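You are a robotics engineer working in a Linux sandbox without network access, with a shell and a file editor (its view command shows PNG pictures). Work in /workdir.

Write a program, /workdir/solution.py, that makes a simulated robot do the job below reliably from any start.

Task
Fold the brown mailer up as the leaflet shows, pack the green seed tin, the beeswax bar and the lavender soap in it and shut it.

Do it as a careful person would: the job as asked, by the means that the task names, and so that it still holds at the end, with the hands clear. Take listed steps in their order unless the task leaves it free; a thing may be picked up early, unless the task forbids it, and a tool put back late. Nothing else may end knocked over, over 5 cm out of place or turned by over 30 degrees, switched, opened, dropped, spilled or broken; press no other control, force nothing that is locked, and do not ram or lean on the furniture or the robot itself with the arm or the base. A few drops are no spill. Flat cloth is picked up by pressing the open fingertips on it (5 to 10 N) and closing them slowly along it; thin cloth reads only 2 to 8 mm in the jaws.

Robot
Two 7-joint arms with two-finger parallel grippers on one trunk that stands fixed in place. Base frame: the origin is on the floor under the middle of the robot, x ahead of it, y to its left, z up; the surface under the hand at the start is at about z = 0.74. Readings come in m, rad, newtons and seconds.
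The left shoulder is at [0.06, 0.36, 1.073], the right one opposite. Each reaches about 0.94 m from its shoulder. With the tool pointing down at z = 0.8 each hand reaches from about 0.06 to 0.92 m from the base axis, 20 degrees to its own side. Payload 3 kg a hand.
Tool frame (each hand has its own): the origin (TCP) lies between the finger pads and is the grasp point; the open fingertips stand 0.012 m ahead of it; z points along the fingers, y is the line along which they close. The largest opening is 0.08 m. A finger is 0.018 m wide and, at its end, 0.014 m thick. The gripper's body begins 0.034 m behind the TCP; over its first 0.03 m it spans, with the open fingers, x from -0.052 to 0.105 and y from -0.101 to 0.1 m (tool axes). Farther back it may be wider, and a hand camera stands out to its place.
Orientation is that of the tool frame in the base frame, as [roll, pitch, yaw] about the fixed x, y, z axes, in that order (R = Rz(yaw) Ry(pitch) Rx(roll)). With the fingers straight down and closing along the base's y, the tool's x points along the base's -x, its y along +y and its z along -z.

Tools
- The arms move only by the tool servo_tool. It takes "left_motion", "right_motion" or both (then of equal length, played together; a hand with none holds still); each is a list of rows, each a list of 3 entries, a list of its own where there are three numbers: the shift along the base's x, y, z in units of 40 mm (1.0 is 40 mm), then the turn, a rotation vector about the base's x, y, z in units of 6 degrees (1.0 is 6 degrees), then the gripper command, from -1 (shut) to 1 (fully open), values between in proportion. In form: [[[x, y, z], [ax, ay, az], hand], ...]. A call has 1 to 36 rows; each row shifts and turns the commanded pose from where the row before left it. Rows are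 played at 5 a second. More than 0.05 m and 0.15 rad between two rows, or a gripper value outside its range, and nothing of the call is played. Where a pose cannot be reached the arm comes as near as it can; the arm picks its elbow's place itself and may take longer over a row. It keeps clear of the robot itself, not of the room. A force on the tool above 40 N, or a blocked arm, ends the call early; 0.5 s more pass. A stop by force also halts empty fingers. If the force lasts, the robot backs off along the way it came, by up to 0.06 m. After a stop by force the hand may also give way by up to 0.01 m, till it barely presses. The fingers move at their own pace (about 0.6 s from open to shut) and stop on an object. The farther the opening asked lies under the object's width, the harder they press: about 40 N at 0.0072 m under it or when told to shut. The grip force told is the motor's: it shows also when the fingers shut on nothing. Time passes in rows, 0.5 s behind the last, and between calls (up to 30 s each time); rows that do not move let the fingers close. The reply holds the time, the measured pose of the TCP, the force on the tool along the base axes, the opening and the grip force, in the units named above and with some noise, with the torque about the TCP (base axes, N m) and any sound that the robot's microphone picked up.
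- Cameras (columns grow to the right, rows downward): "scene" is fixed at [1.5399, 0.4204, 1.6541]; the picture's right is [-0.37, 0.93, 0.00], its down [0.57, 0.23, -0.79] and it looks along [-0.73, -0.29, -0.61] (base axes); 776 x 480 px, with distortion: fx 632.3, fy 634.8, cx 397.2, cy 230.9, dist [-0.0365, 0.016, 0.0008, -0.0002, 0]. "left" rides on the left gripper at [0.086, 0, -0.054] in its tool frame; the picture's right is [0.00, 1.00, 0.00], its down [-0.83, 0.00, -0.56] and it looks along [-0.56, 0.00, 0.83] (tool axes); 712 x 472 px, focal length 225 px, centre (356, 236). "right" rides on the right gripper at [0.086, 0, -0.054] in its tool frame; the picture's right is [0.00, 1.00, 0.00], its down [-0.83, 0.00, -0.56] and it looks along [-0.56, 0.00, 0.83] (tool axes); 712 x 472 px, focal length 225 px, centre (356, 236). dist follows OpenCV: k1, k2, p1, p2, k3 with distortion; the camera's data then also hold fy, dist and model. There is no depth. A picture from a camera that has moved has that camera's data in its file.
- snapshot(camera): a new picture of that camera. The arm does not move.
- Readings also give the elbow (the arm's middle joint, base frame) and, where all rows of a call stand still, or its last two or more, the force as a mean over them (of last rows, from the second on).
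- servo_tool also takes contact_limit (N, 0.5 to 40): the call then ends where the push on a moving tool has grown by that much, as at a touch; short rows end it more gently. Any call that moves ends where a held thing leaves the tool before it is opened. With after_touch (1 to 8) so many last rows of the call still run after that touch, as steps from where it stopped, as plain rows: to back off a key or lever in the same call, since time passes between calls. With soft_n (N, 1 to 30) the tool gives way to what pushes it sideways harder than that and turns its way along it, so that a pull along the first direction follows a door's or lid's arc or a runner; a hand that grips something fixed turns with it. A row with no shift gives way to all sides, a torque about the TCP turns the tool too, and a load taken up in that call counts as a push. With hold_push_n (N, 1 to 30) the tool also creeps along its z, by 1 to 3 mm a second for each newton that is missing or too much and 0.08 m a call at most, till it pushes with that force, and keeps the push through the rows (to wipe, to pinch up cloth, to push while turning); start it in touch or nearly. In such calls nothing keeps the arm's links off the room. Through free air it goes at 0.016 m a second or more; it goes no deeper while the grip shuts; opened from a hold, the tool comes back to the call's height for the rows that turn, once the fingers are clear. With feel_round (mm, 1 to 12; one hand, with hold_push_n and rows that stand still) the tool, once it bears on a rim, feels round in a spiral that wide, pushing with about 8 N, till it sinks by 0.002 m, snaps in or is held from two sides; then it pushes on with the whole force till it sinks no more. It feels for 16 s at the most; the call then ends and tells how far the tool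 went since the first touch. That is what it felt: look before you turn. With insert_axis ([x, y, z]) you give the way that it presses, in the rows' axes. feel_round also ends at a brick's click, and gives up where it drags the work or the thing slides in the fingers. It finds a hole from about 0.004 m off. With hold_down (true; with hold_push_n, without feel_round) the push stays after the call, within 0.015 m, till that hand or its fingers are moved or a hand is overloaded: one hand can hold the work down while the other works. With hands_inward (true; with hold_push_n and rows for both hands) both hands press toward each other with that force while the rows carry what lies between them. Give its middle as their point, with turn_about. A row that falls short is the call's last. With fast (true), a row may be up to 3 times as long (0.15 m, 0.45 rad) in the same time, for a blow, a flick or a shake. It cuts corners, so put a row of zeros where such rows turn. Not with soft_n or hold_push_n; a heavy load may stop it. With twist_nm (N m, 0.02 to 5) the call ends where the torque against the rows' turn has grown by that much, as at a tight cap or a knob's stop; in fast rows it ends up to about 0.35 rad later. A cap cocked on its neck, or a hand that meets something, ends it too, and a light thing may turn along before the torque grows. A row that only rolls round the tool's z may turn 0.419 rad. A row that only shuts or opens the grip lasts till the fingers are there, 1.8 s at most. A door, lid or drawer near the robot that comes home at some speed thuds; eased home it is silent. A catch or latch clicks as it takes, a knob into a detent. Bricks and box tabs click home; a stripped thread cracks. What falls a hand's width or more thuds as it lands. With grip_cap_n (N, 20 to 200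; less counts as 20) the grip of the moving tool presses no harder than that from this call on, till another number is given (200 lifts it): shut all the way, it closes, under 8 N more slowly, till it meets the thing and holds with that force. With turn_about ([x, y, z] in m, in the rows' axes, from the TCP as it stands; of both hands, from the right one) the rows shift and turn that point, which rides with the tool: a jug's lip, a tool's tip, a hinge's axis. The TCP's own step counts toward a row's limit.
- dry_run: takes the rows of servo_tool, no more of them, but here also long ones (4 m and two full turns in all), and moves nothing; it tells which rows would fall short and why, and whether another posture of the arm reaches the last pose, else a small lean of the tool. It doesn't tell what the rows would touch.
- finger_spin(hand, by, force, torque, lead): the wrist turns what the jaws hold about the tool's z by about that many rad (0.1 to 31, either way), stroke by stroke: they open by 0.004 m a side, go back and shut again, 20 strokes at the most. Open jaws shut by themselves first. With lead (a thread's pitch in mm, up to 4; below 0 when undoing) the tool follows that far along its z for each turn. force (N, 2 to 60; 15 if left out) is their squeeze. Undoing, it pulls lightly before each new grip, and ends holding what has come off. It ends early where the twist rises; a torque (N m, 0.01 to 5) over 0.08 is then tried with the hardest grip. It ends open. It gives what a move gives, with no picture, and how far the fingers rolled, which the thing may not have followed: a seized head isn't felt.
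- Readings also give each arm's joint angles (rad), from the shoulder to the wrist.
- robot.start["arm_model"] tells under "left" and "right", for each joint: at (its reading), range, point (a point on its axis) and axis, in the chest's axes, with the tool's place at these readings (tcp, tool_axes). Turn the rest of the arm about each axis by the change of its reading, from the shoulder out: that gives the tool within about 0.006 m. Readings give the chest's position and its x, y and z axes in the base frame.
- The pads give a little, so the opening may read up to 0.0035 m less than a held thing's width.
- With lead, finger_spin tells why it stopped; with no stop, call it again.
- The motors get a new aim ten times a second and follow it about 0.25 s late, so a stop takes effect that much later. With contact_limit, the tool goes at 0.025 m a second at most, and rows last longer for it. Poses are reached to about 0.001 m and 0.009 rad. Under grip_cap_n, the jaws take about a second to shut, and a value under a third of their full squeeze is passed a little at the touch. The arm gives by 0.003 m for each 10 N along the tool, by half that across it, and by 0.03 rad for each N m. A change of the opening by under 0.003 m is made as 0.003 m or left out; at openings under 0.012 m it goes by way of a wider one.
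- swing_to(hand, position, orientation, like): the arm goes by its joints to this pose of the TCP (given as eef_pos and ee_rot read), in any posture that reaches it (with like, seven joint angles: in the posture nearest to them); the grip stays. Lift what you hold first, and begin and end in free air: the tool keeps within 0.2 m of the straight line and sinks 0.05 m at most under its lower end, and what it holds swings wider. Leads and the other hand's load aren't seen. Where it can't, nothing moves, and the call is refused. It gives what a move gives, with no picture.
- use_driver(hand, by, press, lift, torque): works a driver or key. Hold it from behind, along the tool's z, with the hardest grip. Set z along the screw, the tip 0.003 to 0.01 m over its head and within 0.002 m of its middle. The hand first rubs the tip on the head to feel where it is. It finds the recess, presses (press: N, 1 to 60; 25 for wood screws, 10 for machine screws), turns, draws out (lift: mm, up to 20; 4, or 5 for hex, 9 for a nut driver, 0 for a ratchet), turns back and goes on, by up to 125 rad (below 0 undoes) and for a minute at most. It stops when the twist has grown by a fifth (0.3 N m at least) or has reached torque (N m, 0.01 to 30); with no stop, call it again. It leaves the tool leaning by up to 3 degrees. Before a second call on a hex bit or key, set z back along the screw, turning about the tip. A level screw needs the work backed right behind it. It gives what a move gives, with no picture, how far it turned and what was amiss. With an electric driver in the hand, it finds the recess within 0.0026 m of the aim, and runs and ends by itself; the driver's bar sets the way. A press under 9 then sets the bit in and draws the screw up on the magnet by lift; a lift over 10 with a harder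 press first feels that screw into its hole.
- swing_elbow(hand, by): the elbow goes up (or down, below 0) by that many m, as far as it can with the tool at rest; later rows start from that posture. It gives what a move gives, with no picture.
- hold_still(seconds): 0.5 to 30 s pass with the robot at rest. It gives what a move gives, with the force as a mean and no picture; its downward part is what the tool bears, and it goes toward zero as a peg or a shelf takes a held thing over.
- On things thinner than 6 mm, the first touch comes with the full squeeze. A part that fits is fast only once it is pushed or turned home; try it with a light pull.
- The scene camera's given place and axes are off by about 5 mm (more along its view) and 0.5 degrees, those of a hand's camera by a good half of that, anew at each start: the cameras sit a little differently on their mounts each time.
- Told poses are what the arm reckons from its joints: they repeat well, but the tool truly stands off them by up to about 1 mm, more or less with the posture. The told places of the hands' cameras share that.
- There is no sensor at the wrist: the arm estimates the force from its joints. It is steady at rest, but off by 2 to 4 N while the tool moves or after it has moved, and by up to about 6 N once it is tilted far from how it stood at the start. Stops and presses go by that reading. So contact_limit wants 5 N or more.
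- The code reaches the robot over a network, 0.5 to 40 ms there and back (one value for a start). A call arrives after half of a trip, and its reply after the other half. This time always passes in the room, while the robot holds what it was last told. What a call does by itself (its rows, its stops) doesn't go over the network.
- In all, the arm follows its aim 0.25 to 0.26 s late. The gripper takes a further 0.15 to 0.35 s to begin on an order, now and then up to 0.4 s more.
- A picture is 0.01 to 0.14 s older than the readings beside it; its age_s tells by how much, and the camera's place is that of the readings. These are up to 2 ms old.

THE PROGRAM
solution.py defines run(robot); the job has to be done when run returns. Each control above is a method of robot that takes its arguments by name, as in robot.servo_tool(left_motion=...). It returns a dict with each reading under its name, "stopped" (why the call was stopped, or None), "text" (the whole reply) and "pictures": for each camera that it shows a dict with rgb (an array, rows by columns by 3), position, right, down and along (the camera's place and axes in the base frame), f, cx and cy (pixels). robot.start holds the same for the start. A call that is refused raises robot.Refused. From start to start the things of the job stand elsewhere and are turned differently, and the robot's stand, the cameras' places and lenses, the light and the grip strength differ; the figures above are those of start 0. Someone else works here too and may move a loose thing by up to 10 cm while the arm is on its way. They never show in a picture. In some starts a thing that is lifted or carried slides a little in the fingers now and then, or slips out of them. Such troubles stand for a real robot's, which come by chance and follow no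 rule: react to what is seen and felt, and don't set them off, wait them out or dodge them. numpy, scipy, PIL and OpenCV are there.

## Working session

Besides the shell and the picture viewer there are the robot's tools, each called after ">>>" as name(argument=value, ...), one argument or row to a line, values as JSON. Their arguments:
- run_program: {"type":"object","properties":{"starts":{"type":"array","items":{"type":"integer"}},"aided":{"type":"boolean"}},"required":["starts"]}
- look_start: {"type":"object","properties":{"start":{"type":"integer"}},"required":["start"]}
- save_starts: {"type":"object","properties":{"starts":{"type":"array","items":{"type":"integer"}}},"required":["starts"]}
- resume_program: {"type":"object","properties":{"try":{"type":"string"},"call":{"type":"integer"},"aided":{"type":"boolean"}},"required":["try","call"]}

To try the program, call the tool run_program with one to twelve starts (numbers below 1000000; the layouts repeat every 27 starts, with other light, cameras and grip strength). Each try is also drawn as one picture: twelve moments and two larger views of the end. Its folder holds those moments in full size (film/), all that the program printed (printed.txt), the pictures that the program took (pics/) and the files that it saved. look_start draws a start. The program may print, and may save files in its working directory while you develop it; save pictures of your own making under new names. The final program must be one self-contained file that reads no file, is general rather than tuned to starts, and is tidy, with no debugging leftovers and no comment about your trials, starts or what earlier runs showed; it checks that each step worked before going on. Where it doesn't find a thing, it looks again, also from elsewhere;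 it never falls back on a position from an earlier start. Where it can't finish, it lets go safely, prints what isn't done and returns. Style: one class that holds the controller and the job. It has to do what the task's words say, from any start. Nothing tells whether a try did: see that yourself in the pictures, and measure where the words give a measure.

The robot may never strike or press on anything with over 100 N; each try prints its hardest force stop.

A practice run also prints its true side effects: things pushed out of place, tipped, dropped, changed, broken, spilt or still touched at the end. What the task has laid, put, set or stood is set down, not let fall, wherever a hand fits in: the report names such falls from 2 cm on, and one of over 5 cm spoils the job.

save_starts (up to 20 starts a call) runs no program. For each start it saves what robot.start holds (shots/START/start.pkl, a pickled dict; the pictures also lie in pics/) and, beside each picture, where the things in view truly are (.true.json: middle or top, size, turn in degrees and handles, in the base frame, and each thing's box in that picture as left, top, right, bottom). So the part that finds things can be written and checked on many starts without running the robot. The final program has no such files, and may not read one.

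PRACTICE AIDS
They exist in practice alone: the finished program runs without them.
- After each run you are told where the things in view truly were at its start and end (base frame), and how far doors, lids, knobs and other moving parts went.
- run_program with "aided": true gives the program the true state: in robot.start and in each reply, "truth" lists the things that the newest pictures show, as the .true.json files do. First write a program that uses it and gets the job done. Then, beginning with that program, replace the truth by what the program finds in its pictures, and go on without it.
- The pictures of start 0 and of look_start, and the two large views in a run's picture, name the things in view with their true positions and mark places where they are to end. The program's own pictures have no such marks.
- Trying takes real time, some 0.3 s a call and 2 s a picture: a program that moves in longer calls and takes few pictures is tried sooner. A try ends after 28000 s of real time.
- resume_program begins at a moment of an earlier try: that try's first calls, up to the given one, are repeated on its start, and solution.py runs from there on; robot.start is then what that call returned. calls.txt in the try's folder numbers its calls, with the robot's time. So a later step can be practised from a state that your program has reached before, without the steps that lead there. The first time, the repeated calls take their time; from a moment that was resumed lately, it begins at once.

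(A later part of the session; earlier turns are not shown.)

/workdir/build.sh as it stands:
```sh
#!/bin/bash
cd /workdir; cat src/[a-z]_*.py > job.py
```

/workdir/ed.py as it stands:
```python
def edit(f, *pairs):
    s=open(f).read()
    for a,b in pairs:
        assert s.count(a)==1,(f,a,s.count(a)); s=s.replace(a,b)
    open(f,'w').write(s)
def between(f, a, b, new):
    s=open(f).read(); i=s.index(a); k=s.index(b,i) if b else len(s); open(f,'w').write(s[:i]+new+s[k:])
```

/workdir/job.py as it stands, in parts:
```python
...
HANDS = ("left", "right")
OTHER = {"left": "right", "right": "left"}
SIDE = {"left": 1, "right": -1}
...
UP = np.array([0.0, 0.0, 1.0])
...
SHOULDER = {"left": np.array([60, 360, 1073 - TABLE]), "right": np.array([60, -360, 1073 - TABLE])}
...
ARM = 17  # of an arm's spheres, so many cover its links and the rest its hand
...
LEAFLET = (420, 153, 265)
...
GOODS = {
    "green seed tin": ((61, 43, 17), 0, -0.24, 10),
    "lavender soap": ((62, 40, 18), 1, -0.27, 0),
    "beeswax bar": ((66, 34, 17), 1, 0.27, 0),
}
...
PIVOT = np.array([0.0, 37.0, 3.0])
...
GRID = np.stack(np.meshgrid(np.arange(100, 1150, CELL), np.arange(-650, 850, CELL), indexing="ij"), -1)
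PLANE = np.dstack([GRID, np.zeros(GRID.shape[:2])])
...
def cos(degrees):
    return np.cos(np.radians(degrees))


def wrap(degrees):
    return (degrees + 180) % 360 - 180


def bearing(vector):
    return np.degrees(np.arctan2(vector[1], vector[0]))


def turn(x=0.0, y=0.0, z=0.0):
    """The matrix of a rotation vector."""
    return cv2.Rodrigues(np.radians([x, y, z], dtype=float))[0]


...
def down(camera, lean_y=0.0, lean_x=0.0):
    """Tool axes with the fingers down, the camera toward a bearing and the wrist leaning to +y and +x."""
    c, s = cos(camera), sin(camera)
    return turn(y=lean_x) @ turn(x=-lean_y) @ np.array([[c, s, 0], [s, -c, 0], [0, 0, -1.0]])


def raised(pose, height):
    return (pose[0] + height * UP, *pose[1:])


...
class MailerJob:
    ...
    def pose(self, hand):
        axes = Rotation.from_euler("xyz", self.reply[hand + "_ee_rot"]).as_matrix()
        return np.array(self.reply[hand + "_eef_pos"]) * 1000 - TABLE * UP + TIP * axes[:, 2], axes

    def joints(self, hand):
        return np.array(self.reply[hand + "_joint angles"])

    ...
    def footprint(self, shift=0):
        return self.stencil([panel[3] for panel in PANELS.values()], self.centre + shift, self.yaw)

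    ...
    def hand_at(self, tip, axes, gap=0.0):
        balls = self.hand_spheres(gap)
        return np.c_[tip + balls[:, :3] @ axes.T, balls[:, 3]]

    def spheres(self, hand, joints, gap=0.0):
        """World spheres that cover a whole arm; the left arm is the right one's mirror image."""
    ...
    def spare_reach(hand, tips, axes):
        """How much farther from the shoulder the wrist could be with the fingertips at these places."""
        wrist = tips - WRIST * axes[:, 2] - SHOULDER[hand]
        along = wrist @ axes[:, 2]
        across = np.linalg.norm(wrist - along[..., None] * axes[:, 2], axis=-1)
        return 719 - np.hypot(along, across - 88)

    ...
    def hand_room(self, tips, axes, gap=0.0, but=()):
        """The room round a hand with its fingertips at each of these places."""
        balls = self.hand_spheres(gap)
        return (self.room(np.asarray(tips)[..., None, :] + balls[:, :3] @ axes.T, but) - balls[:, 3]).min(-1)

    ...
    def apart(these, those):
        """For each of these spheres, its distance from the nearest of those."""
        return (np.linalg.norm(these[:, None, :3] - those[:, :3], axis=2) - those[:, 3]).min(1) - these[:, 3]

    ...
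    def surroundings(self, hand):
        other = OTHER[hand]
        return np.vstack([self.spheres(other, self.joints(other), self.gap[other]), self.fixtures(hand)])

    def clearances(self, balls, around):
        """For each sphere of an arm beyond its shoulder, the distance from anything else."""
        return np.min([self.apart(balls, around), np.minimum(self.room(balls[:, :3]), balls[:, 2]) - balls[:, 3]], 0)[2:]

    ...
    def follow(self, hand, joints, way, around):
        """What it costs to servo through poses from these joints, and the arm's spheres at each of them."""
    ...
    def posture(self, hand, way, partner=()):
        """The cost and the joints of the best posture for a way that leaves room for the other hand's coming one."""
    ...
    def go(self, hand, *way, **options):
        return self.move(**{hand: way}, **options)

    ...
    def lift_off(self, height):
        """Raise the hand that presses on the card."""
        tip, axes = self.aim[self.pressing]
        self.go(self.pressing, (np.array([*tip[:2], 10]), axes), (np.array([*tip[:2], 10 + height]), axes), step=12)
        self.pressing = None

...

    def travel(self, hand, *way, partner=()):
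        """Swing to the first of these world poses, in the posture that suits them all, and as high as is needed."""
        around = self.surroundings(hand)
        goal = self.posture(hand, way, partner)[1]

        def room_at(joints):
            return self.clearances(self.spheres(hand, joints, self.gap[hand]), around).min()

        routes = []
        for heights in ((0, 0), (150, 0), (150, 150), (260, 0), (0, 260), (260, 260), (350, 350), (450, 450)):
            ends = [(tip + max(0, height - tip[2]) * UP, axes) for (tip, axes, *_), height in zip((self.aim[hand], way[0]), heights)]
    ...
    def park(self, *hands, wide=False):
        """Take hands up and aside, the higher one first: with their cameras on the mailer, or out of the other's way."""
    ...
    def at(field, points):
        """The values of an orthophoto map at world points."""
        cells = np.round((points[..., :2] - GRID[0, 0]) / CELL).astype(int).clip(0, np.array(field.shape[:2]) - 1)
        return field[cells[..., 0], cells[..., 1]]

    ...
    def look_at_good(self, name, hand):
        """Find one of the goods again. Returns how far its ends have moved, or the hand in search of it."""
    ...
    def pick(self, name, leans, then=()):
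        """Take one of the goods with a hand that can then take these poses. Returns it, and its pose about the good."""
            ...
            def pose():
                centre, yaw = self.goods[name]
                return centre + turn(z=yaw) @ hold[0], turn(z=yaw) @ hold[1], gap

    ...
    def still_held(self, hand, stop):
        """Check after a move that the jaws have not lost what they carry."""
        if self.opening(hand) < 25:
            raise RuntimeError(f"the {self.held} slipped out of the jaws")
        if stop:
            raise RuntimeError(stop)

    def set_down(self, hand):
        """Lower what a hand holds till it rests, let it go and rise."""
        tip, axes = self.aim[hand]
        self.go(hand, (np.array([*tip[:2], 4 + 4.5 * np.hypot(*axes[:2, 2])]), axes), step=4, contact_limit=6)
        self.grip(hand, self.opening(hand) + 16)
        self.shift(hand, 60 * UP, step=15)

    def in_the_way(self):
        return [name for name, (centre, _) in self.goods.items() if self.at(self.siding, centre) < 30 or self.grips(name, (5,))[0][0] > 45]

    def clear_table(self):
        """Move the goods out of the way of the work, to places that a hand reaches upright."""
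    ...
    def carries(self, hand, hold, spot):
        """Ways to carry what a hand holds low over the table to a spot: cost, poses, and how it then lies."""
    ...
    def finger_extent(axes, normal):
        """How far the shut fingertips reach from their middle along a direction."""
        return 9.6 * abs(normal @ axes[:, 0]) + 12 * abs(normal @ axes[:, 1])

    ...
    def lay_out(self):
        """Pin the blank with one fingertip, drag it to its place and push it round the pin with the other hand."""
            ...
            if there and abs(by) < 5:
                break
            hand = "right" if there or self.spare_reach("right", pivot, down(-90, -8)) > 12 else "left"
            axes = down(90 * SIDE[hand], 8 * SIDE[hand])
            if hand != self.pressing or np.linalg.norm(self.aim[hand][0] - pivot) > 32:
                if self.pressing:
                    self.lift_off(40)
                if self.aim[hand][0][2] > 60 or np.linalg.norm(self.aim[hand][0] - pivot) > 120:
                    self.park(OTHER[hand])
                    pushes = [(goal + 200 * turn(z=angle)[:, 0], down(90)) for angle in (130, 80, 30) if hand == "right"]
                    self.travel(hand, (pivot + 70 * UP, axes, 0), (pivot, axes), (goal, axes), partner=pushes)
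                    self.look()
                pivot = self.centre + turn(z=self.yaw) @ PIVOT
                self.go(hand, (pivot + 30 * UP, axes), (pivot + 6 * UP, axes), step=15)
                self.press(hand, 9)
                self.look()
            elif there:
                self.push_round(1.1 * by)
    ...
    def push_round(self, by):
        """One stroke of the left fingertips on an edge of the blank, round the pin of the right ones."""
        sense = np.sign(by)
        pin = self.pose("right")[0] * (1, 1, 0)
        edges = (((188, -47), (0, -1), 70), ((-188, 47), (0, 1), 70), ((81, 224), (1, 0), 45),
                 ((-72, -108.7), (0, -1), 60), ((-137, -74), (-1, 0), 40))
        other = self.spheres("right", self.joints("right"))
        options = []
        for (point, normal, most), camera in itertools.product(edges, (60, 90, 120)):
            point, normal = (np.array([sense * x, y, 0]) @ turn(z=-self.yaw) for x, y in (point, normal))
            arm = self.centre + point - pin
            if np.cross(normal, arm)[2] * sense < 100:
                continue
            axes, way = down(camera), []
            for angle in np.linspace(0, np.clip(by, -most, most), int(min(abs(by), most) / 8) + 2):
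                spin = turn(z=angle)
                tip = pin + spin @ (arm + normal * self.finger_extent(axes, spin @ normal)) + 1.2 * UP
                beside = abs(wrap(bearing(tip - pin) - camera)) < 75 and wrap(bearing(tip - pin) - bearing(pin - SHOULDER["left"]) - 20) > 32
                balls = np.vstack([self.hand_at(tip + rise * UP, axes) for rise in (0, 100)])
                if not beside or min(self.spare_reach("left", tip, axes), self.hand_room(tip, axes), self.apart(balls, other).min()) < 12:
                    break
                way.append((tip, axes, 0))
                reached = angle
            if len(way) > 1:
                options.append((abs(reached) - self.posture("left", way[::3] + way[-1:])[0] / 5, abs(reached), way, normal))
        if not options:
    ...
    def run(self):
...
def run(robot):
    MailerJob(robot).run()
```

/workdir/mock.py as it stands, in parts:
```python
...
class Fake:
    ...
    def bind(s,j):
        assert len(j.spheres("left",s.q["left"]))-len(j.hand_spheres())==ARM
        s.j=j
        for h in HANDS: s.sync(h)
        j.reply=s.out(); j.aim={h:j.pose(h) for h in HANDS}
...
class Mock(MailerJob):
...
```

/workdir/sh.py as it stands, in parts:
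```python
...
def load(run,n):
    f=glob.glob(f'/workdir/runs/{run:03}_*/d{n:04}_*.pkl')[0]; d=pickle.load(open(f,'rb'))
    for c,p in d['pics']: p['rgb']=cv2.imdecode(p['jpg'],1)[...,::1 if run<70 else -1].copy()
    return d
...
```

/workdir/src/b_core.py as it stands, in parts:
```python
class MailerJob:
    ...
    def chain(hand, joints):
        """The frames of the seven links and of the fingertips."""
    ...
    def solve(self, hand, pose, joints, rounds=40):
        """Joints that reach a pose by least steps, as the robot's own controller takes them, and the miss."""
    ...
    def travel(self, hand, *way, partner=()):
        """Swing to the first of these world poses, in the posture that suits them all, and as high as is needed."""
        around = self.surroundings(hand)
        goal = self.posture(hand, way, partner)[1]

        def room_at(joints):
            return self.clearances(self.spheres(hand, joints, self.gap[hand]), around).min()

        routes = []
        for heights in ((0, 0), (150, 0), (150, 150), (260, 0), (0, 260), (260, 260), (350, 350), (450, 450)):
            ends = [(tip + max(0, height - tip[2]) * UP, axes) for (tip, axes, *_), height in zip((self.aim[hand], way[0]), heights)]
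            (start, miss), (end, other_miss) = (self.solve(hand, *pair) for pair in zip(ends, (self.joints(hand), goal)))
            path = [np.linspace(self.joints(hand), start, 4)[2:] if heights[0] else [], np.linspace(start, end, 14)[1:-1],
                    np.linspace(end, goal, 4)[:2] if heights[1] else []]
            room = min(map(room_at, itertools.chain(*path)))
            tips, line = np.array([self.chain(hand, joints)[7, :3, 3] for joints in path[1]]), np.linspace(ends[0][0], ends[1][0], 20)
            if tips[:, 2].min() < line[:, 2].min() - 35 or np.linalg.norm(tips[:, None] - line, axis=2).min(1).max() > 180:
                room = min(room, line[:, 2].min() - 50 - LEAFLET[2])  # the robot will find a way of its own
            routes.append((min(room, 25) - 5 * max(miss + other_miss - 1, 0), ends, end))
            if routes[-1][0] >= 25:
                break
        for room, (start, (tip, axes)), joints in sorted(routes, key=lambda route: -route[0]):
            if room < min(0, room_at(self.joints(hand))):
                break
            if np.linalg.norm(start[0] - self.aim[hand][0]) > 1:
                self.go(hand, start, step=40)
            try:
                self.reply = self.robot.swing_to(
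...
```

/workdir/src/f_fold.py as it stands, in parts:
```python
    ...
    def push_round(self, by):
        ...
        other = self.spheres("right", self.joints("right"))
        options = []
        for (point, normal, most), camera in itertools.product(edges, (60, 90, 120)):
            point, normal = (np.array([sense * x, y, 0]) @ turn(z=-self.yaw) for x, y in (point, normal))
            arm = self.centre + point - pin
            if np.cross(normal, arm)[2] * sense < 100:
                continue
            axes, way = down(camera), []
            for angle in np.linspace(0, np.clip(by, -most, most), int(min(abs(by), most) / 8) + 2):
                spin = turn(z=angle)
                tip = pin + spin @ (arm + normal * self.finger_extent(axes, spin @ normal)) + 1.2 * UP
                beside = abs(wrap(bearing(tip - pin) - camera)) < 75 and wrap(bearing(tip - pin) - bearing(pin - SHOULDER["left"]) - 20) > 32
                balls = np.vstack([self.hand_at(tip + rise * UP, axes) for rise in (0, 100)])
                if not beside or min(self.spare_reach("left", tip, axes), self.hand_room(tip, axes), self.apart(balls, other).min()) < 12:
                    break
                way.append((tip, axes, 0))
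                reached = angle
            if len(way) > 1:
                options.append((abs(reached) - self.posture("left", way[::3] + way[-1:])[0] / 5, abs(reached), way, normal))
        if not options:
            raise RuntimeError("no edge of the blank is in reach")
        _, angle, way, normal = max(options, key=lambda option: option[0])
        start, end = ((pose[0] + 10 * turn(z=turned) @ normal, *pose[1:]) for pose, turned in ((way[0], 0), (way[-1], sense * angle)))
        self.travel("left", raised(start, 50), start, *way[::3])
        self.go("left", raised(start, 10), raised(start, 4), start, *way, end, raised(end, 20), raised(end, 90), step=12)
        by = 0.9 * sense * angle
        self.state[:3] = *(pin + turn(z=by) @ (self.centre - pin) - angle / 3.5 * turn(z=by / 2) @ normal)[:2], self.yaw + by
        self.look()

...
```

```bash
cd /workdir; python3 - <<'E'
from ed import *
edit('src/f_fold.py',('''        edges = (((188, -47), (0, -1), 70), ((-188, 47), (0, 1), 70), ((81, 224), (1, 0), 45),
                 ((-72, -108.7), (0, -1), 60), ((-137, -74), (-1, 0), 40))
''','''        edges = (((188, -47), (0, -1), 70), ((-188, 47), (0, 1), 70), ((81, 224), (1, 0), 45), ((-137, -76), (-1, 0), 40))
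'''),('''            if np.cross(normal, arm)[2] * sense < 100:
                continue
''',''),
('wrap(bearing(tip - pin) - bearing(pin - SHOULDER["left"]) - 20) > 32','wrap(bearing(tip - pin) - bearing(pin - SHOULDER["left"]) - 60) > -8'),
('''                    self.park(OTHER[hand])
''','''                    self.park(OTHER[hand], wide=hand == "left")
'''))
E
./build.sh; cat > dbg.py <<'E'
from mock import *
import job; job.print=lambda *a:None
class M(Mock):
    def steps(s): return list(super().steps())[:2]
for n in map(int,sys.argv[1:]):
    Fake.trace=(); Fake.step=''
    r=Fake(pickle.load(open(f'shots/{n}/start.pkl','rb'))); j=M(r); j.n=n; j.looks=0; j.verbose=0; r.bind(j); j.run(); j.park(*HANDS); o=[]
    place,y0=j.work_place; goal=place+turn(z=y0)@PIVOT
    for yaw in range(-175,180,14):
        j.state[:3]=*(goal-turn(z=yaw)@PIVOT)[:2],yaw; r.w={}; k=[0]; pr=j.push_round
        def cnt(by,f=Mock.push_round): k[0]+=1; f(j,by)
        j.push_round=cnt
        try: j.lay_out(); o.append(f"{yaw}:{k[0]}"+''.join(f"!{a}{v[0]:.0f}" for a,v in r.w.items() if v[0]<r.lim[a]))
        except RuntimeError as e: o.append(f"{yaw}:FAIL{str(e)[:10]}@{j.yaw:.0f}"); j.pressing and j.lift_off(50); j.park(*HANDS)
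    print(n,goal,*o,flush=True)
E
python3 dbg.py 6 25 > /tmp/a.txt & python3 dbg.py 4 24; wait; cat /tmp/a.txt
```

```text
4 [644. 167.   3.] -175:4 -161:4 -147:FAILno edge of@-28 -133:3!arms-8 -119:3!arms2 -105:3 -91:2 -77:2 -63:2 -49:2 -35:2 -21:1 -7:1 7:1 21:1 35:1 49:2 63:2 77:2 91:2 105:2 119:3 133:3 147:3 161:FAILno edge of@42 175:4
24 [548.  35.   3.] -175:4 -161:4 -147:3!arms-11 -133:3!arms-0 -119:3 -105:2 -91:2 -77:2 -63:2 -49:2 -35:1 -21:1 -7:1 7:1 21:1 35:1 49:2 63:2 77:2 91:2 105:3 119:3 133:3 147:4 161:4 175:4
6 [560.  70.   3.] -175:4 -161:4 -147:3!arms-7 -133:3!arms2 -119:3 -105:3 -91:2 -77:2 -63:2 -49:2 -35:1 -21:1 -7:1 7:1 21:1 35:1 49:2 63:2 77:2 91:2 105:3 119:3 133:3 147:3!arms0 161:4 175:4Traceback (most recent call last):
  File "/workdir/dbg.py", line 7, in <module>
    r=Fake(pickle.load(open(f'shots/{n}/start.pkl','rb'))); j=M(r); j.n=n; j.looks=0; j.verbose=0; r.bind(j); j.run(); j.park(*HANDS); o=[]
                                                                                                                       ~~~~~~^^^^^^^^
  File "/workdir/job.py", line 511, in park
    self.travel(hand, (tip, axes))
    ~~~~~~~~~~~^^^^^^^^^^^^^^^^^^^
  File "/workdir/job.py", line 498, in travel
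    raise RuntimeError(f"no free way for the {hand} hand")
RuntimeError: no free way for the left hand
```

```bash
cd /workdir; cat > dbg2.py <<'E'
from mock import *
import job; job.print=lambda *a:None
nm=['upper']*4+['elbow']*3+['fore']*3+['bar']*4+['bulge']+['w6']*2+['body']*14+['finger']*6+['cam']*2+['box']*3+['wrist']*4
class M(Mock):
    def steps(s): return list(super().steps())[:2]
    def clearances(s,balls,around):
        c=super().clearances(balls,around)
        if s.dbg and len(balls)>ARM:
            i=c.argmin()+2; b=balls[i]; k=(np.linalg.norm(around[:,:3]-b[:3],axis=1)-around[:,3]).argmin(); s.dbg.append((round(c.min()),nm[i],round(s.apart(balls[i:i+1],around)[0]),k))
        return c
    dbg=None
n=25; Fake.trace=('making',); Fake.step=''
r=Fake(pickle.load(open(f'shots/{n}/start.pkl','rb'))); j=M(r); j.n=n; j.looks=0; j.verbose=0; r.bind(j); j.run(); j.park('right'); j.dbg=[0]
try: j.park('left')
except RuntimeError: print(j.dbg[1:70])
E
python3 dbg2.py | tail -8 | cut -c1-1500
```

```text
    l [909. 150.  45.] cam -23 lean 42 [ -14.  139.   60.   98.  -94.   23. -290.] clear_table:1000
    l [909. 150.  45.] cam -23 lean 42 [ -19.  144.   72.   96. -111.   28. -285.] travel:487<clear_table:1001
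    l [280. -25.  19.] cam 7 lean 42 [  38.   63.   83.  246. -172.  112.  -41.] clear_table:1002
    l [280. -25.   7.] cam 7 lean 42 [  40.   67.   81.  244. -174.  113.  -39.] set_down:982<clear_table:1003
    l [280. -25.   7.] cam 7 lean 42 [  40.   67.   81.  244. -174.  113.  -39.] set_down:983<clear_table:1003
    l [280. -25.  67.] cam 7 lean 42 [  29.   47.   94.  251. -159.  106.  -50.] set_down:984<clear_table:1003
    r [520.  32. 315.] cam -111 lean 18 [ 60.   8.   5. 204.  33.  86. -77.] travel:487<park:511
[(44, 'finger', 157, np.int64(373)), (31, 'body', 168, np.int64(374)), (69, 'body', 165, np.int64(374)), (47, 'w6', 47, np.int64(29)), (7, 'wrist', 7, np.int64(29)), (-25, 'wrist', -25, np.int64(36)), (16, 'wrist', 16, np.int64(40)), (71, 'bulge', 71, np.int64(29)), (105, 'bulge', 105, np.int64(29)), (152, 'bulge', 152, np.int64(29)), (207, 'bulge', 207, np.int64(29)), (226, 'upper', 226, np.int64(48)), (100, 'finger', 243, np.int64(373)), (102, 'finger', 254, np.int64(373)), (60, 'body', 197, np.int64(37)), (64, 'body', 154, np.int64(37)), (45, 'cam', 45, np.int64(34)), (28, 'wrist', 28, np.int64(29)), (-23, 'wrist', -23, np.int64(29)), (-18, 'wrist', -18, np.int64(30)), (44, 'wrist', 44, np.int64(30)), (75, 'bulge', 75, np.int64(29)), (111, 'bulge', 111, np.int64(29)), (157, 'bulge', 157, np.int64(30)), (207, 'bulge', 207, np.int64(14)), (226, 'upper', 226, np.int64(48)), (100, 'finger', 243, np.int64(373)), (102, 'finger', 254, np.int64(373)), (60, 'body', 197, np.int64(37)), (64, 'body', 154, np.int64(37)), (45, 'cam', 45, np.int64(34)), (28, 'wrist', 28, np.int64(29)), (-23, 'wrist', -23, np.int64(29)), (-18, 'wrist', -18, np.int64(30)), (44, 'wrist', 44, np.int64(30)), (75, 'bulge', 75, np.int64(29)), (111, 'bulge', 111, np.int64(29)), (157, 'bulge',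 157, np.int64(30)), (207, 'bulge', 207, np.int64(14)), (226, 'upper', 226, np.int64(48)), (225, 'upper', 225, np.int64(48)), (225, 'upper', 225, np.int64(48)), (90, 'finger', 233, np.int64(34)), (102, 'finger', 198, np.int6
```

```bash
cd /workdir; python3 - <<'E'
from ed import *
edit('src/b_core.py',('''    def travel(self, hand, *way, partner=()):
        """Swing to the first of these world poses, in the posture that suits them all, and as high as is needed."""
''','''    def travel(self, hand, *way, partner=(), yielding=False):
        """Swing to the first of these world poses, in the posture that suits them all, and as high as is needed.

        Where no way is free, the other hand yields if it is idle.
        """
'''),('''        raise RuntimeError(f"no free way for the {hand} hand")
''','''        other = OTHER[hand]
        if yielding or self.aim[other][0][2] < 200:
            raise RuntimeError(f"no free way for the {hand} hand")
        self.travel(other, (np.array([420, 480 * SIDE[other], 400]), down(110 * SIDE[other])), yielding=True)
        self.travel(hand, *way, partner=partner, yielding=True)
'''))
E
./build.sh; cat > dbg2.py <<'E'
from mock import *
import job; job.print=lambda *a:None
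class M(Mock):
    def steps(s): return list(super().steps())[:2]
n=4; Fake.trace=(); Fake.step='x'
r=Fake(pickle.load(open(f'shots/{n}/start.pkl','rb'))); self=j=M(r); j.n=n; j.looks=0; j.verbose=0; r.bind(j); j.run(); j.park(*HANDS); r.step='x'
place,y0=j.work_place; goal=place+turn(z=y0)@PIVOT
for yaw in (-147,161,-133):
    j.state[:3]=*(goal-turn(z=yaw)@PIVOT)[:2],yaw; r.w={}; r.trace=('x',) if yaw==-133 else ()
    try: j.lay_out(); print(r.w)
    except RuntimeError as e:
      pin = self.pose("right")[0] * (1, 1, 0); other = self.spheres("right", self.joints("right")); sense=np.sign(-j.yaw); print(j.state[:3],pin,j.joints('right')*100)
      for (point, normal, most), camera in itertools.product((((188, -47), (0, -1), 70), ((-188, 47), (0, 1), 70), ((81, 224), (1, 0), 45), ((-137, -74), (-1, 0), 40)), (60, 90, 120)):
        p0=point
        point, normal = (np.array([sense * x, y, 0]) @ turn(z=-self.yaw) for x, y in (point, normal)); arm = self.centre + point - pin; axes=down(camera)
        tip = pin + (arm + normal * self.finger_extent(axes, normal)) + 1.2 * UP; balls = np.vstack([self.hand_at(tip + rise * UP, axes) for rise in (0, 100)])
        if abs(wrap(bearing(tip - pin) - camera)) < 85: print(sense,p0,camera,np.array([bearing(tip-pin), wrap(bearing(tip - pin) - bearing(pin - SHOULDER["left"]) - 60), self.spare_reach("left", tip, axes), self.hand_room(tip, axes), self.apart(balls, other).min()]))
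      j.lift_off(50); j.park(*HANDS)
E
python3 dbg2.py | cut -c1-400
```

```text
[630. 124. -28.] [661. 183.  -0.] [ 70. 135.   4.  72.   8.  98. -91.]
1.0 (-188, 47) 90 [154. 111. 348. 187.  25.]
1.0 (-188, 47) 120 [154. 110. 348. 169.  21.]
1.0 (81, 224) 60 [ 32. -12.  37.  -2.  54.]
1.0 (81, 224) 90 [ 31. -13.  35.  19.  60.]
1.0 (-137, -74) 120 [-165.  152.  328.  198.  -49.]
[668. 129.  42.] [623. 179.  -0.] [ 72. 115.   4. 111.   9.  79. -90.]
-1.0 (-188, 47) 60 [40. -2. 86. 50. 70.]
-1.0 (-188, 47) 90 [40. -2. 87. 47. 72.]
-1.0 (-188, 47) 120 [39. -3. 84. 47. 44.]
-1.0 (81, 224) 90 [163. 121. 380. 240.   5.]
-1.0 (81, 224) 120 [162. 120. 379. 221.   3.]
-1.0 (-137, -74) 60 [ -2. -44.   6.   9.  28.]
    l [520. 392. 315.] cam 111 lean 18 [ -18.  -22.   -0.  233.   34.  112. -157.] travel:490<park:518<lay_out:1240
    r [644. 167.  73.] cam -90 lean 8 [ 69. 103.   4. 113.   9.  90. -92.] travel:490<lay_out:1242
    r [644. 167.   9.] cam -90 lean 8 [ 69. 116.   4. 106.   9.  84. -92.] lay_out:1245
    r [644. 167.   2.] cam -90 lean 8 [ 69. 117.   4. 105.   9.  83. -92.] press:438<lay_out:1246
    r [644. 167.  -1.] cam -90 lean 8 [ 69. 118.   4. 104.   9.  83. -92.] press:438<lay_out:1246
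    l [520. 392. 350.] cam 111 lean 18 [ -19.  -25.   -0.  227.   33.  120. -155.] travel:488<push_round:1285<lay_out:1249
    l [798. 280. 350.] cam 90 lean 0 [ -47.  107.  137.   93. -105.  172. -112.] travel:490<push_round:1285<lay_out:1249
    l [798. 280.  51.] cam 90 lean 0 [ -57.  138.  117.  123. -125.  127. -100.] travel:499<push_round:1285<lay_out:1249
    l [590. 350.  11.] cam 90 lean 0 [-116.  117.  114.  214. -142.  101.  -73.] push_round:1286<lay_out:1249
    l [590. 350.  91.] cam 90 lean 0 [-126.  107.  131.  219. -127.  110.  -78.] push_round:1286<lay_out:1249
    r [666. 162.  -1.] cam -90 lean 8 [ 67. 127.   4.  88.   9.  91. -94.] lay_out:1251
    l [590. 350. 260.] cam 90 lean 0 [-141.   95.  168.  213.  -98.  134.  -89.] travel:488<push_round:1285<lay_out:1249
    l [611. 355.  51.] cam 120 lean 0 [-42.  52.  40. 219. -41.  51. -76.] travel:490<push_round:1285<lay_out:1249
    l [478. 231.  80.] cam 120 lean 0 [-30.  21.  54. 260. -30.  38. -53.] push_round:1286<lay_out:1249
    l [478. 231.  91.] cam 120 lean 0 [-32.  17.  58. 260. -24.  40. -57.] push_round:1286<lay_out:1249
    r [666. 162.  50.] cam -90 lean 8 [ 67. 115.   4.  97.   9.  94. -94.] lift_off:445<lay_out:1238
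    r [637. 137.   9.] cam -90 lean 8 [ 66. 105.   5. 126.  10.  75. -96.] lay_out:1245
    r [637. 137.   2.] cam -90 lean 8 [ 66. 107.   5. 125.  10.  74. -96.] press:438<lay_out:1246
    r [637. 138.  -1.] cam -90 lean 8 [ 66. 108.   5. 124.  10.  74. -96.] press:438<lay_out:1246
    r [645. 171.  -1.] cam -90 lean 8 [ 69. 120.   4. 101.   9.  85. -92.] lay_out:1251
    l [478. 231. 350.] cam 120 lean 0 [-35. -43.  58. 236.  26. 116. -96.] travel:488<push_round:1285<lay_out:1249
    l [810. 304. 350.] cam 90 lean 0 [ -36.   94.   99.   84.  -74.  164. -126.] travel:490<push_round:1285<lay_out:1249
    l [810. 304.  51.] cam 90 lean 0 [ -45.  121.   85.  119.  -90.  111. -113.] travel:499<push_round:1285<lay_out:1249
    l [742. 358.  91.] cam 90 lean 0 [ -73.   98.   92.  161.  -89.  102. -109.] push_round:1286<lay_out:1249
    r [645. 171.  60.] cam -90 lean 8 [ 69. 107.   4. 109.   9.  90. -91.] lift_off:445<lay_out:1255
    l [520. 331. 315.] cam 111 lean 18 [  -5.  -24.   -0.  236.   36.  107. -146.] travel:490<park:518<lay_out:1256
    r [520. -69. 315.] cam -111 lean 18 [ 46.  -8.   3. 222.  36.  88. -95.] travel:490<park:518<lay_out:1256
{'arms': (np.float64(-7.897437125892445), 'Lbox-Rbulge travel:488<push_round:1285<lay_out:1249'), 'room': (np.float64(26.134865778185407), ''), 'link': (np.float64(139.96029221535372), ''), 'card': (np.float64(37.86100169970034), ''), 'joint': (np.float64(28.62163027589237), ''), 'miss': (np.float64(-0.3176521474216345), '')}
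```

```bash
cd /workdir; python3 - <<'E'
from ed import *
between('src/b_core.py','        routes = []\n','            if routes[-1][0] >= 25','''        def climb(pose, joints, height):
            rise, path, miss = max(0, height - pose[0][2]), [], 0
            for by in np.linspace(0, rise, int(rise / 40) + 1)[1:]:
                joints, miss = self.solve(hand, raised(pose, by), joints)
                path.append(joints)
            return raised(pose, rise * bool(path))[:2], joints, path, miss

        routes = []
        for heights in ((0, 0), (150, 0), (150, 150), (260, 0), (0, 260), (260, 260), (350, 350), (450, 450)):
            ends, (start, end), climbs, misses = zip(*map(climb, (self.aim[hand], way[0]), (self.joints(hand), goal), heights))
            swing = np.linspace(start, end, 14)[1:-1]
            room = min(map(room_at, itertools.chain(swing, *climbs)))
            tips, line = np.array([self.chain(hand, joints)[7, :3, 3] for joints in swing]), np.linspace(ends[0][0], ends[1][0], 20)
            if tips[:, 2].min() < line[:, 2].min() - 35 or np.linalg.norm(tips[:, None] - line, axis=2).min(1).max() > 180:
                room = min(room, line[:, 2].min() - 50 - LEAFLET[2])  # the robot will find a way of its own
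            routes.append((min(room, 25) - 5 * max(sum(misses) - 1, 0), ends, end))
''')
edit('src/f_fold.py',('''((81, 224), (1, 0), 45), ((-137, -76), (-1, 0), 40))
''','''((81, 224), (1, 0), 45), ((-137, -76), (-1, 0), 40),
                 ((101, -105.7), (0.07, -1), 20), ((-118, 191), (-0.3, 0.95), 14))
'''),('int(min(abs(by), most) / 8) + 2','int(min(abs(by), most) / 6) + 2'),('way[::3] + way[-1:]','way[::4] + way[-1:]'),('start, *way[::3])','start, *way[::4])'),
('raised(end, 20), raised(end, 90), step=12)','raised(end, 20), (end[0] + (end[0] - pin) / 8 + 90 * UP, end[1]), step=12)'))
E
./build.sh; python3 dbg.py 6 25 > /tmp/a.txt & python3 dbg.py 4 24; wait; cat /tmp/a.txt
```

```text
4 [644. 167.   3.] -175:5 -161:4 -147:5 -133:3 -119:3 -105:3 -91:3 -77:2 -63:2 -49:2 -35:2 -21:1 -7:1 7:1 21:1 35:1 49:2 63:2 77:2 91:2 105:2 119:3 133:3 147:3 161:5 175:4
6 [560.  70.   3.] -175:4 -161:4 -147:3 -133:3 -119:3 -105:3 -91:2 -77:2 -63:2 -49:2 -35:1 -21:1 -7:1 7:1 21:1 35:1 49:2 63:2 77:2 91:2 105:3 119:3 133:3 147:3 161:4 175:4
25 [560. 257.   3.] -175:5 -161:4 -147:4 -133:5 -119:3!joint4 -105:3!joint3 -91:3!miss-5 -77:2!joint3 -63:2!joint2 -49:2!joint0 -35:2 -21:1 -7:1 7:1 21:1 35:1!arms4 49:FAILno free wa@49 63:2 77:2 91:2 105:2 119:3 133:3 147:3 161:5 175:4Traceback (most recent call last):
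  File "/workdir/dbg.py", line 7, in <module>
    r=Fake(pickle.load(open(f'shots/{n}/start.pkl','rb'))); j=M(r); j.n=n; j.looks=0; j.verbose=0; r.bind(j); j.run(); j.park(*HANDS); o=[]
                                                                                                                       ~~~~~~^^^^^^^^
  File "/workdir/job.py", line 523, in park
    self.travel(hand, (tip, axes))
    ~~~~~~~~~~~^^^^^^^^^^^^^^^^^^^
  File "/workdir/job.py", line 510, in travel
    self.travel(hand, *way, partner=partner, yielding=True)
    ~~~~~~~~~~~^^^^^^^^^^^^^^^^^^^^^^^^^^^^^^^^^^^^^^^^^^^^
  File "/workdir/job.py", line 508, in travel
    raise RuntimeError(f"no free way for the {hand} hand")
RuntimeError: no free way for the right hand
```

```bash
cd /workdir; python3 mock.py -v -tmaking 24 2>&1 | head -32 | cut -c1-130 | grep -v "pick:"; sed -i 's/range(-175,180,14)/eval(os.getenv("Y","range(-175,180,14)"))/; s/r.w={}; k=\[0\]/r.w={}; r.step="x"; r.trace=("x",)*bool(os.getenv("Y")); k=[0]/' dbg.py; Y="(-49,49)" python3 dbg.py 25 | cut -c1-130
```

```text
24 finding the things     [573. -50.  29.] c3 0s 
    l [816. 109.  43.] cam 28 lean 15 [  41.  108.   -9.  115.  -17.   75. -216.] clear_table:1012
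    l [816. 109.  44.] cam 28 lean 15 [  22.  109.   21.  113.  -53.   81. -201.] travel:495<clear_table:1013
    l [273.  -1.  17.] cam 28 lean 15 [ 84.  37.  17. 253. -99.  39. -71.] clear_table:1014
    l [273.  -1.   5.] cam 28 lean 15 [  85.   41.   15.  251. -103.   37.  -67.] set_down:994<clear_table:1015
    l [273.  -1.   5.] cam 28 lean 15 [  85.   41.   15.  251. -103.   37.  -67.] set_down:995<clear_table:1015
    l [273.  -1.  65.] cam 28 lean 15 [ 78.  21.  26. 260. -79.  45. -88.] set_down:996<clear_table:1015
    r [ 331. -148.   19.] cam -32 lean 42 [ 246.  108.  -88.  274.  112.   24. -203.] clear_table:1014
    r [ 331. -148.    7.] cam -32 lean 42 [ 242.  109.  -83.  272.  114.   21. -203.] set_down:994<clear_table:1015
    r [ 331. -148.    7.] cam -32 lean 42 [ 242.  109.  -83.  272.  114.   21. -203.] set_down:995<clear_table:1015
    r [ 331. -148.   67.] cam -32 lean 42 [ 263.  105. -107.  283.  101.   34. -201.] set_down:996<clear_table:1015
24 making room            [573. -50.  29.] c22 6s 
24 laying the blank out   [553.   1.   0.] c15 1s joint=0[r1 travel:493<lay_out:1247] miss=-52[travel:493<lay_out:1247]
24 raising the front wall [553.   1.   0.] c17 0s 
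24 creasing the back wall [553.   1.   0.] c20 0s 
24 standing both walls up [553.   1.   0.] c21 1s 
24 folding the ears in    [ 601.   73. -110.] c31 1s 
24 folding the ears in    [613.  61. -90.] c33 1s 
24 locking a side wall    [613.  61. -90.] c49 1s 
24 locking a side wall    [ 613.   73. -110.] c51 1s 
    l [472. 433. 315.] cam 111 lean 18 [ -28.  -33.   -2.  243.   32.  116. -167.] travel:495<park:523<lay_out:1245
    r [560. 257. 350.] cam -90 lean 8 [ 85.  95.   3.  56.   6. 153. -70.] travel:495<lay_out:1247
    r [560. 257.  73.] cam -90 lean 8 [ 85. 105.   4. 109.   8.  90. -75.] travel:504<lay_out:1247
    r [560. 257.   9.] cam -90 lean 8 [ 85. 118.   4. 101.   8.  84. -75.] lay_out:1250
    r [560. 257.   2.] cam -90 lean 8 [ 85. 120.   4. 100.   8.  83. -76.] press:438<lay_out:1251
    r [560. 257.  -1.] cam -90 lean 8 [ 85. 121.   4.  99.   8.  83. -76.] press:438<lay_out:1251
    l [462. 421.  51.] cam 120 lean 0 [ -43.   22.   23.  269.  -21.   25. -105.] travel:495<push_round:1291<lay_out:1254
    l [462. 421.  51.] cam 120 lean 0 [ -43.   22.   23.  269.  -21.   25. -105.] travel:504<push_round:1291<lay_out:1254
    l [356. 322.  92.] cam 120 lean 0 [ -16.  -18.   36.  304.   23.   28. -107.] push_round:1292<lay_out:1254
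    l [466. 445.  51.] cam 60 lean 0 [ -71.   26.   42.  265.  -39.   28. -202.] travel:495<push_round:1291<lay_out:1254
    l [411. 442.  91.] cam 60 lean 0 [ -94.   -3.   73.  285.    7.   31. -237.] push_round:1292<lay_out:1254
    r [560. 257.  60.] cam -90 lean 8 [ 85. 107.   4. 108.   8.  88. -75.] lift_off:445<lay_out:1260
    l [497. 405. 315.] cam 111 lean 18 [ -21.  -28.   -1.  239.   34.  113. -161.] travel:495<park:523<lay_out:1261
    r [497.   5. 315.] cam -111 lean 18 [ 59.  -2.   4. 216.  34.  84. -80.] travel:495<park:523<lay_out:1261
    r [560. 257.  73.] cam -90 lean 8 [ 85. 105.   4. 109.   7.  90. -75.] travel:495<lay_out:1247
    r [560. 257.   9.] cam -90 lean 8 [ 85. 118.   4. 101.   8.  84. -75.] lay_out:1250
    r [560. 257.   2.] cam -90 lean 8 [ 85. 120.   4. 100.   8.  83. -75.] press:438<lay_out:1251
    r [560. 257.  -1.] cam -90 lean 8 [ 85. 121.   4.  99.   8.  83. -76.] press:438<lay_out:1251
    r [560. 257.  60.] cam -90 lean 8 [ 85. 107.   4. 108.   8.  88. -75.] lift_off:445
    r [520.  33. 315.] cam -111 lean 18 [ 60.   8.   5. 204.  33.  86. -77.] travel:495<park:523
25 [560. 257.   3.] -49:2!joint0 49:FAILno free wa@49
```

```bash
cd /workdir; python3 - <<'E'
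from ed import *
between('src/e_goods.py','    def clear_table(','    def carries(','''    def clear_table(self):
        """Move the goods out of the way of the work; one that lies far off is drawn nearer first, if that helps."""
        for _ in range(2 * len(GOODS)):
            if not self.in_the_way():
                return
            name = min(self.in_the_way(), key=lambda name: np.linalg.norm(self.goods[name][0]))
            hand, hold = self.pick(name, (0, -15, -28, -36, -42))
            options = []
            for rank, spot in enumerate(self.spots(hand, stretched=hold[1][2, 2] > -cos(10))):
                options += [(cost + 6 * rank, *more) for cost, *more in self.carries(hand, hold, spot)]
                if min(option[0] for option in options) < 40:
                    break
            cost, way, place = min(options, key=lambda option: option[0])
            if self.follow(hand, self.joints(hand), way[::2], self.surroundings(hand))[0] > cost + 10:
                self.still_held(hand, self.go(hand, way[0], step=15))
                self.travel(hand, *way[::2])
            self.still_held(hand, self.go(hand, *way[:-1], raised(way[-1], 10), step=25))
            self.set_down(hand)
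            self.goods[name], self.held = place, None
            self.look_at_good(name, hand)

    def spots(self, hand, stretched):
        """Free places for what a hand holds, the best first: beside the work and then, for a stretched arm, on the way there."""
        others = [np.linalg.norm(PLANE - centre, axis=2) - 84 for name, (centre, _) in self.goods.items() if name != self.held]
        reach, away = np.linalg.norm(GRID - SHOULDER[hand][:2], axis=2), np.linalg.norm(PLANE - self.work_place[0], axis=2)
        free = np.min([self.support - 38, self.room(PLANE, GOODS) - 90, *others], 0)
        beside = np.min([free, self.siding - 40, reach - 320, 740 - reach, 420 - away], 0).clip(None, 4) - (reach + 2 * away) / 300
        nearer = np.minimum(free, 620 - reach).clip(None, 4) - np.linalg.norm(PLANE - self.goods[self.held][0], axis=2) / 100
        for score in [beside] * 4 + [nearer] * 2 * stretched:
            spot = PLANE[np.unravel_index(score.argmax(), score.shape)]
            yield spot + 3 * self.at(self.footprint(), spot) * UP
            score[np.linalg.norm(PLANE - spot, axis=2) < 60] = -np.inf

''')
E
./build.sh; python3 mock.py -v -tmaking 24 2>&1 | head -42 | cut -c1-130 | grep "set_down:.*1<\|making\|pick:97"; cat > dbg2.py <<'E'
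from mock import *
import job; job.print=lambda *a:None
nm=['upper']*4+['elbow']*3+['fore']*3+['bar']*4+['bulge']+['w6']*2+['body']*14+['finger']*6+['cam']*2+['box']*3+['wrist']*4
class M(Mock):
    def steps(s): return list(super().steps())[:2]
    def travel(s,hand,*way,**k):
        try: super().travel(hand,*way,**k)
        except RuntimeError:
            ar=s.surroundings(hand); c,q=s.posture(hand,way); print(hand,way[0][0],bearing(way[0][1][:,0]),c,q*100,s.joints(hand)*100)
            for t in np.linspace(0,1,8):
                b=s.spheres(hand,s.joints(hand)+t*(q-s.joints(hand))); cl=s.clearances(b,ar); i=cl.argmin()+2; k=(np.linalg.norm(ar[:,:3]-b[i,:3],axis=1)-ar[:,3]).argmin(); print(round(cl.min()),nm[i],nm[k] if k<len(nm) else k, b[33])
            raise
n=25; Fake.trace=(); Fake.step=''
r=Fake(pickle.load(open(f'shots/{n}/start.pkl','rb'))); j=M(r); j.n=n; j.looks=0; j.verbose=0; r.bind(j); j.run(); j.park(*HANDS)
place,y0=j.work_place; goal=place+turn(z=y0)@PIVOT; yaw=49; j.state[:3]=*(goal-turn(z=yaw)@PIVOT)[:2],yaw; j.lay_out()
E
python3 dbg2.py 2>&1 | head -12
```

```text
    l [816. 109.  32.] cam 28 lean 15 [  41.  110.   -9.  113.  -17.   74. -216.] pick:970<clear_table:1007
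    l [816. 109.   8.] cam 28 lean 15 [  41.  116.   -9.  110.  -17.   73. -215.] pick:971<clear_table:1007
    l [816. 109.   8.] cam 28 lean 15 [  41.  116.   -9.  110.  -17.   73. -215.] pick:973<clear_table:1007
    l [816. 109.  20.] cam 28 lean 15 [  41.  113.   -9.  112.  -17.   73. -215.] pick:974<clear_table:1007
Traceback (most recent call last):
  File "/workdir/dbg2.py", line 14, in <module>
    r=Fake(pickle.load(open(f'shots/{n}/start.pkl','rb'))); j=M(r); j.n=n; j.looks=0; j.verbose=0; r.bind(j); j.run(); j.park(*HANDS)
                                                                                                              ~~~~~^^
  File "/workdir/job.py", line 1707, in run
    if not self.attempt(*step):
           ~~~~~~~~~~~~^^^^^^^
  File "/workdir/mock.py", line 103, in attempt
    try: work()
         ~~~~^^
  File "/workdir/job.py", line 1009, in clear_table
    for rank, spot in enumerate(self.spots(hand, stretched=hold[1][2, 2] > -cos(10))):
```

```bash
cd /workdir && ls && wc -l src/*.py && cat build.sh mkdev.sh
```

```text
__pycache__
arm.py
bak
build.sh
card.py
dbg.py
dbg2.py
dev_tail.py
ed.py
exp_all.py
exp_close.py
exp_close2.py
exp_ears.py
exp_pack.py
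exp_side2.py
exp_sides.py
exp_tuck.py
exp_walls.py
exp_wings.py
geo.py
job.py
last.sh
lg.sh
lib.py
mall.sh
mkdev.sh
mkexp.sh
mock.py
off.py
ov.py
pics
rect.py
runs
sh.py
shots
sm.sh
solution.py
src
start0
t.py
t0.py
t1.py
t2.py
t3.py
t4.py
tab.py
tab2.py
x1.py
  154 src/a_head.py
  370 src/b_core.py
  223 src/c_see.py
  154 src/d_track.py
  181 src/e_goods.py
  564 src/f_fold.py
   68 src/g_main.py
 1714 total
#!/bin/bash
cd /workdir; cat src/[a-z]_*.py > job.py
#!/bin/bash
# usage: mkdev.sh "truth parts" resume last tries
cd /workdir; ./build.sh; cat job.py dev_tail.py > solution.py
echo "TRUTH='${1}'.split(); RESUME=${2:-None}; LAST=${3:-99}; TRIES=${4:-4}" >> solution.py; python3 -c "import solution"
```

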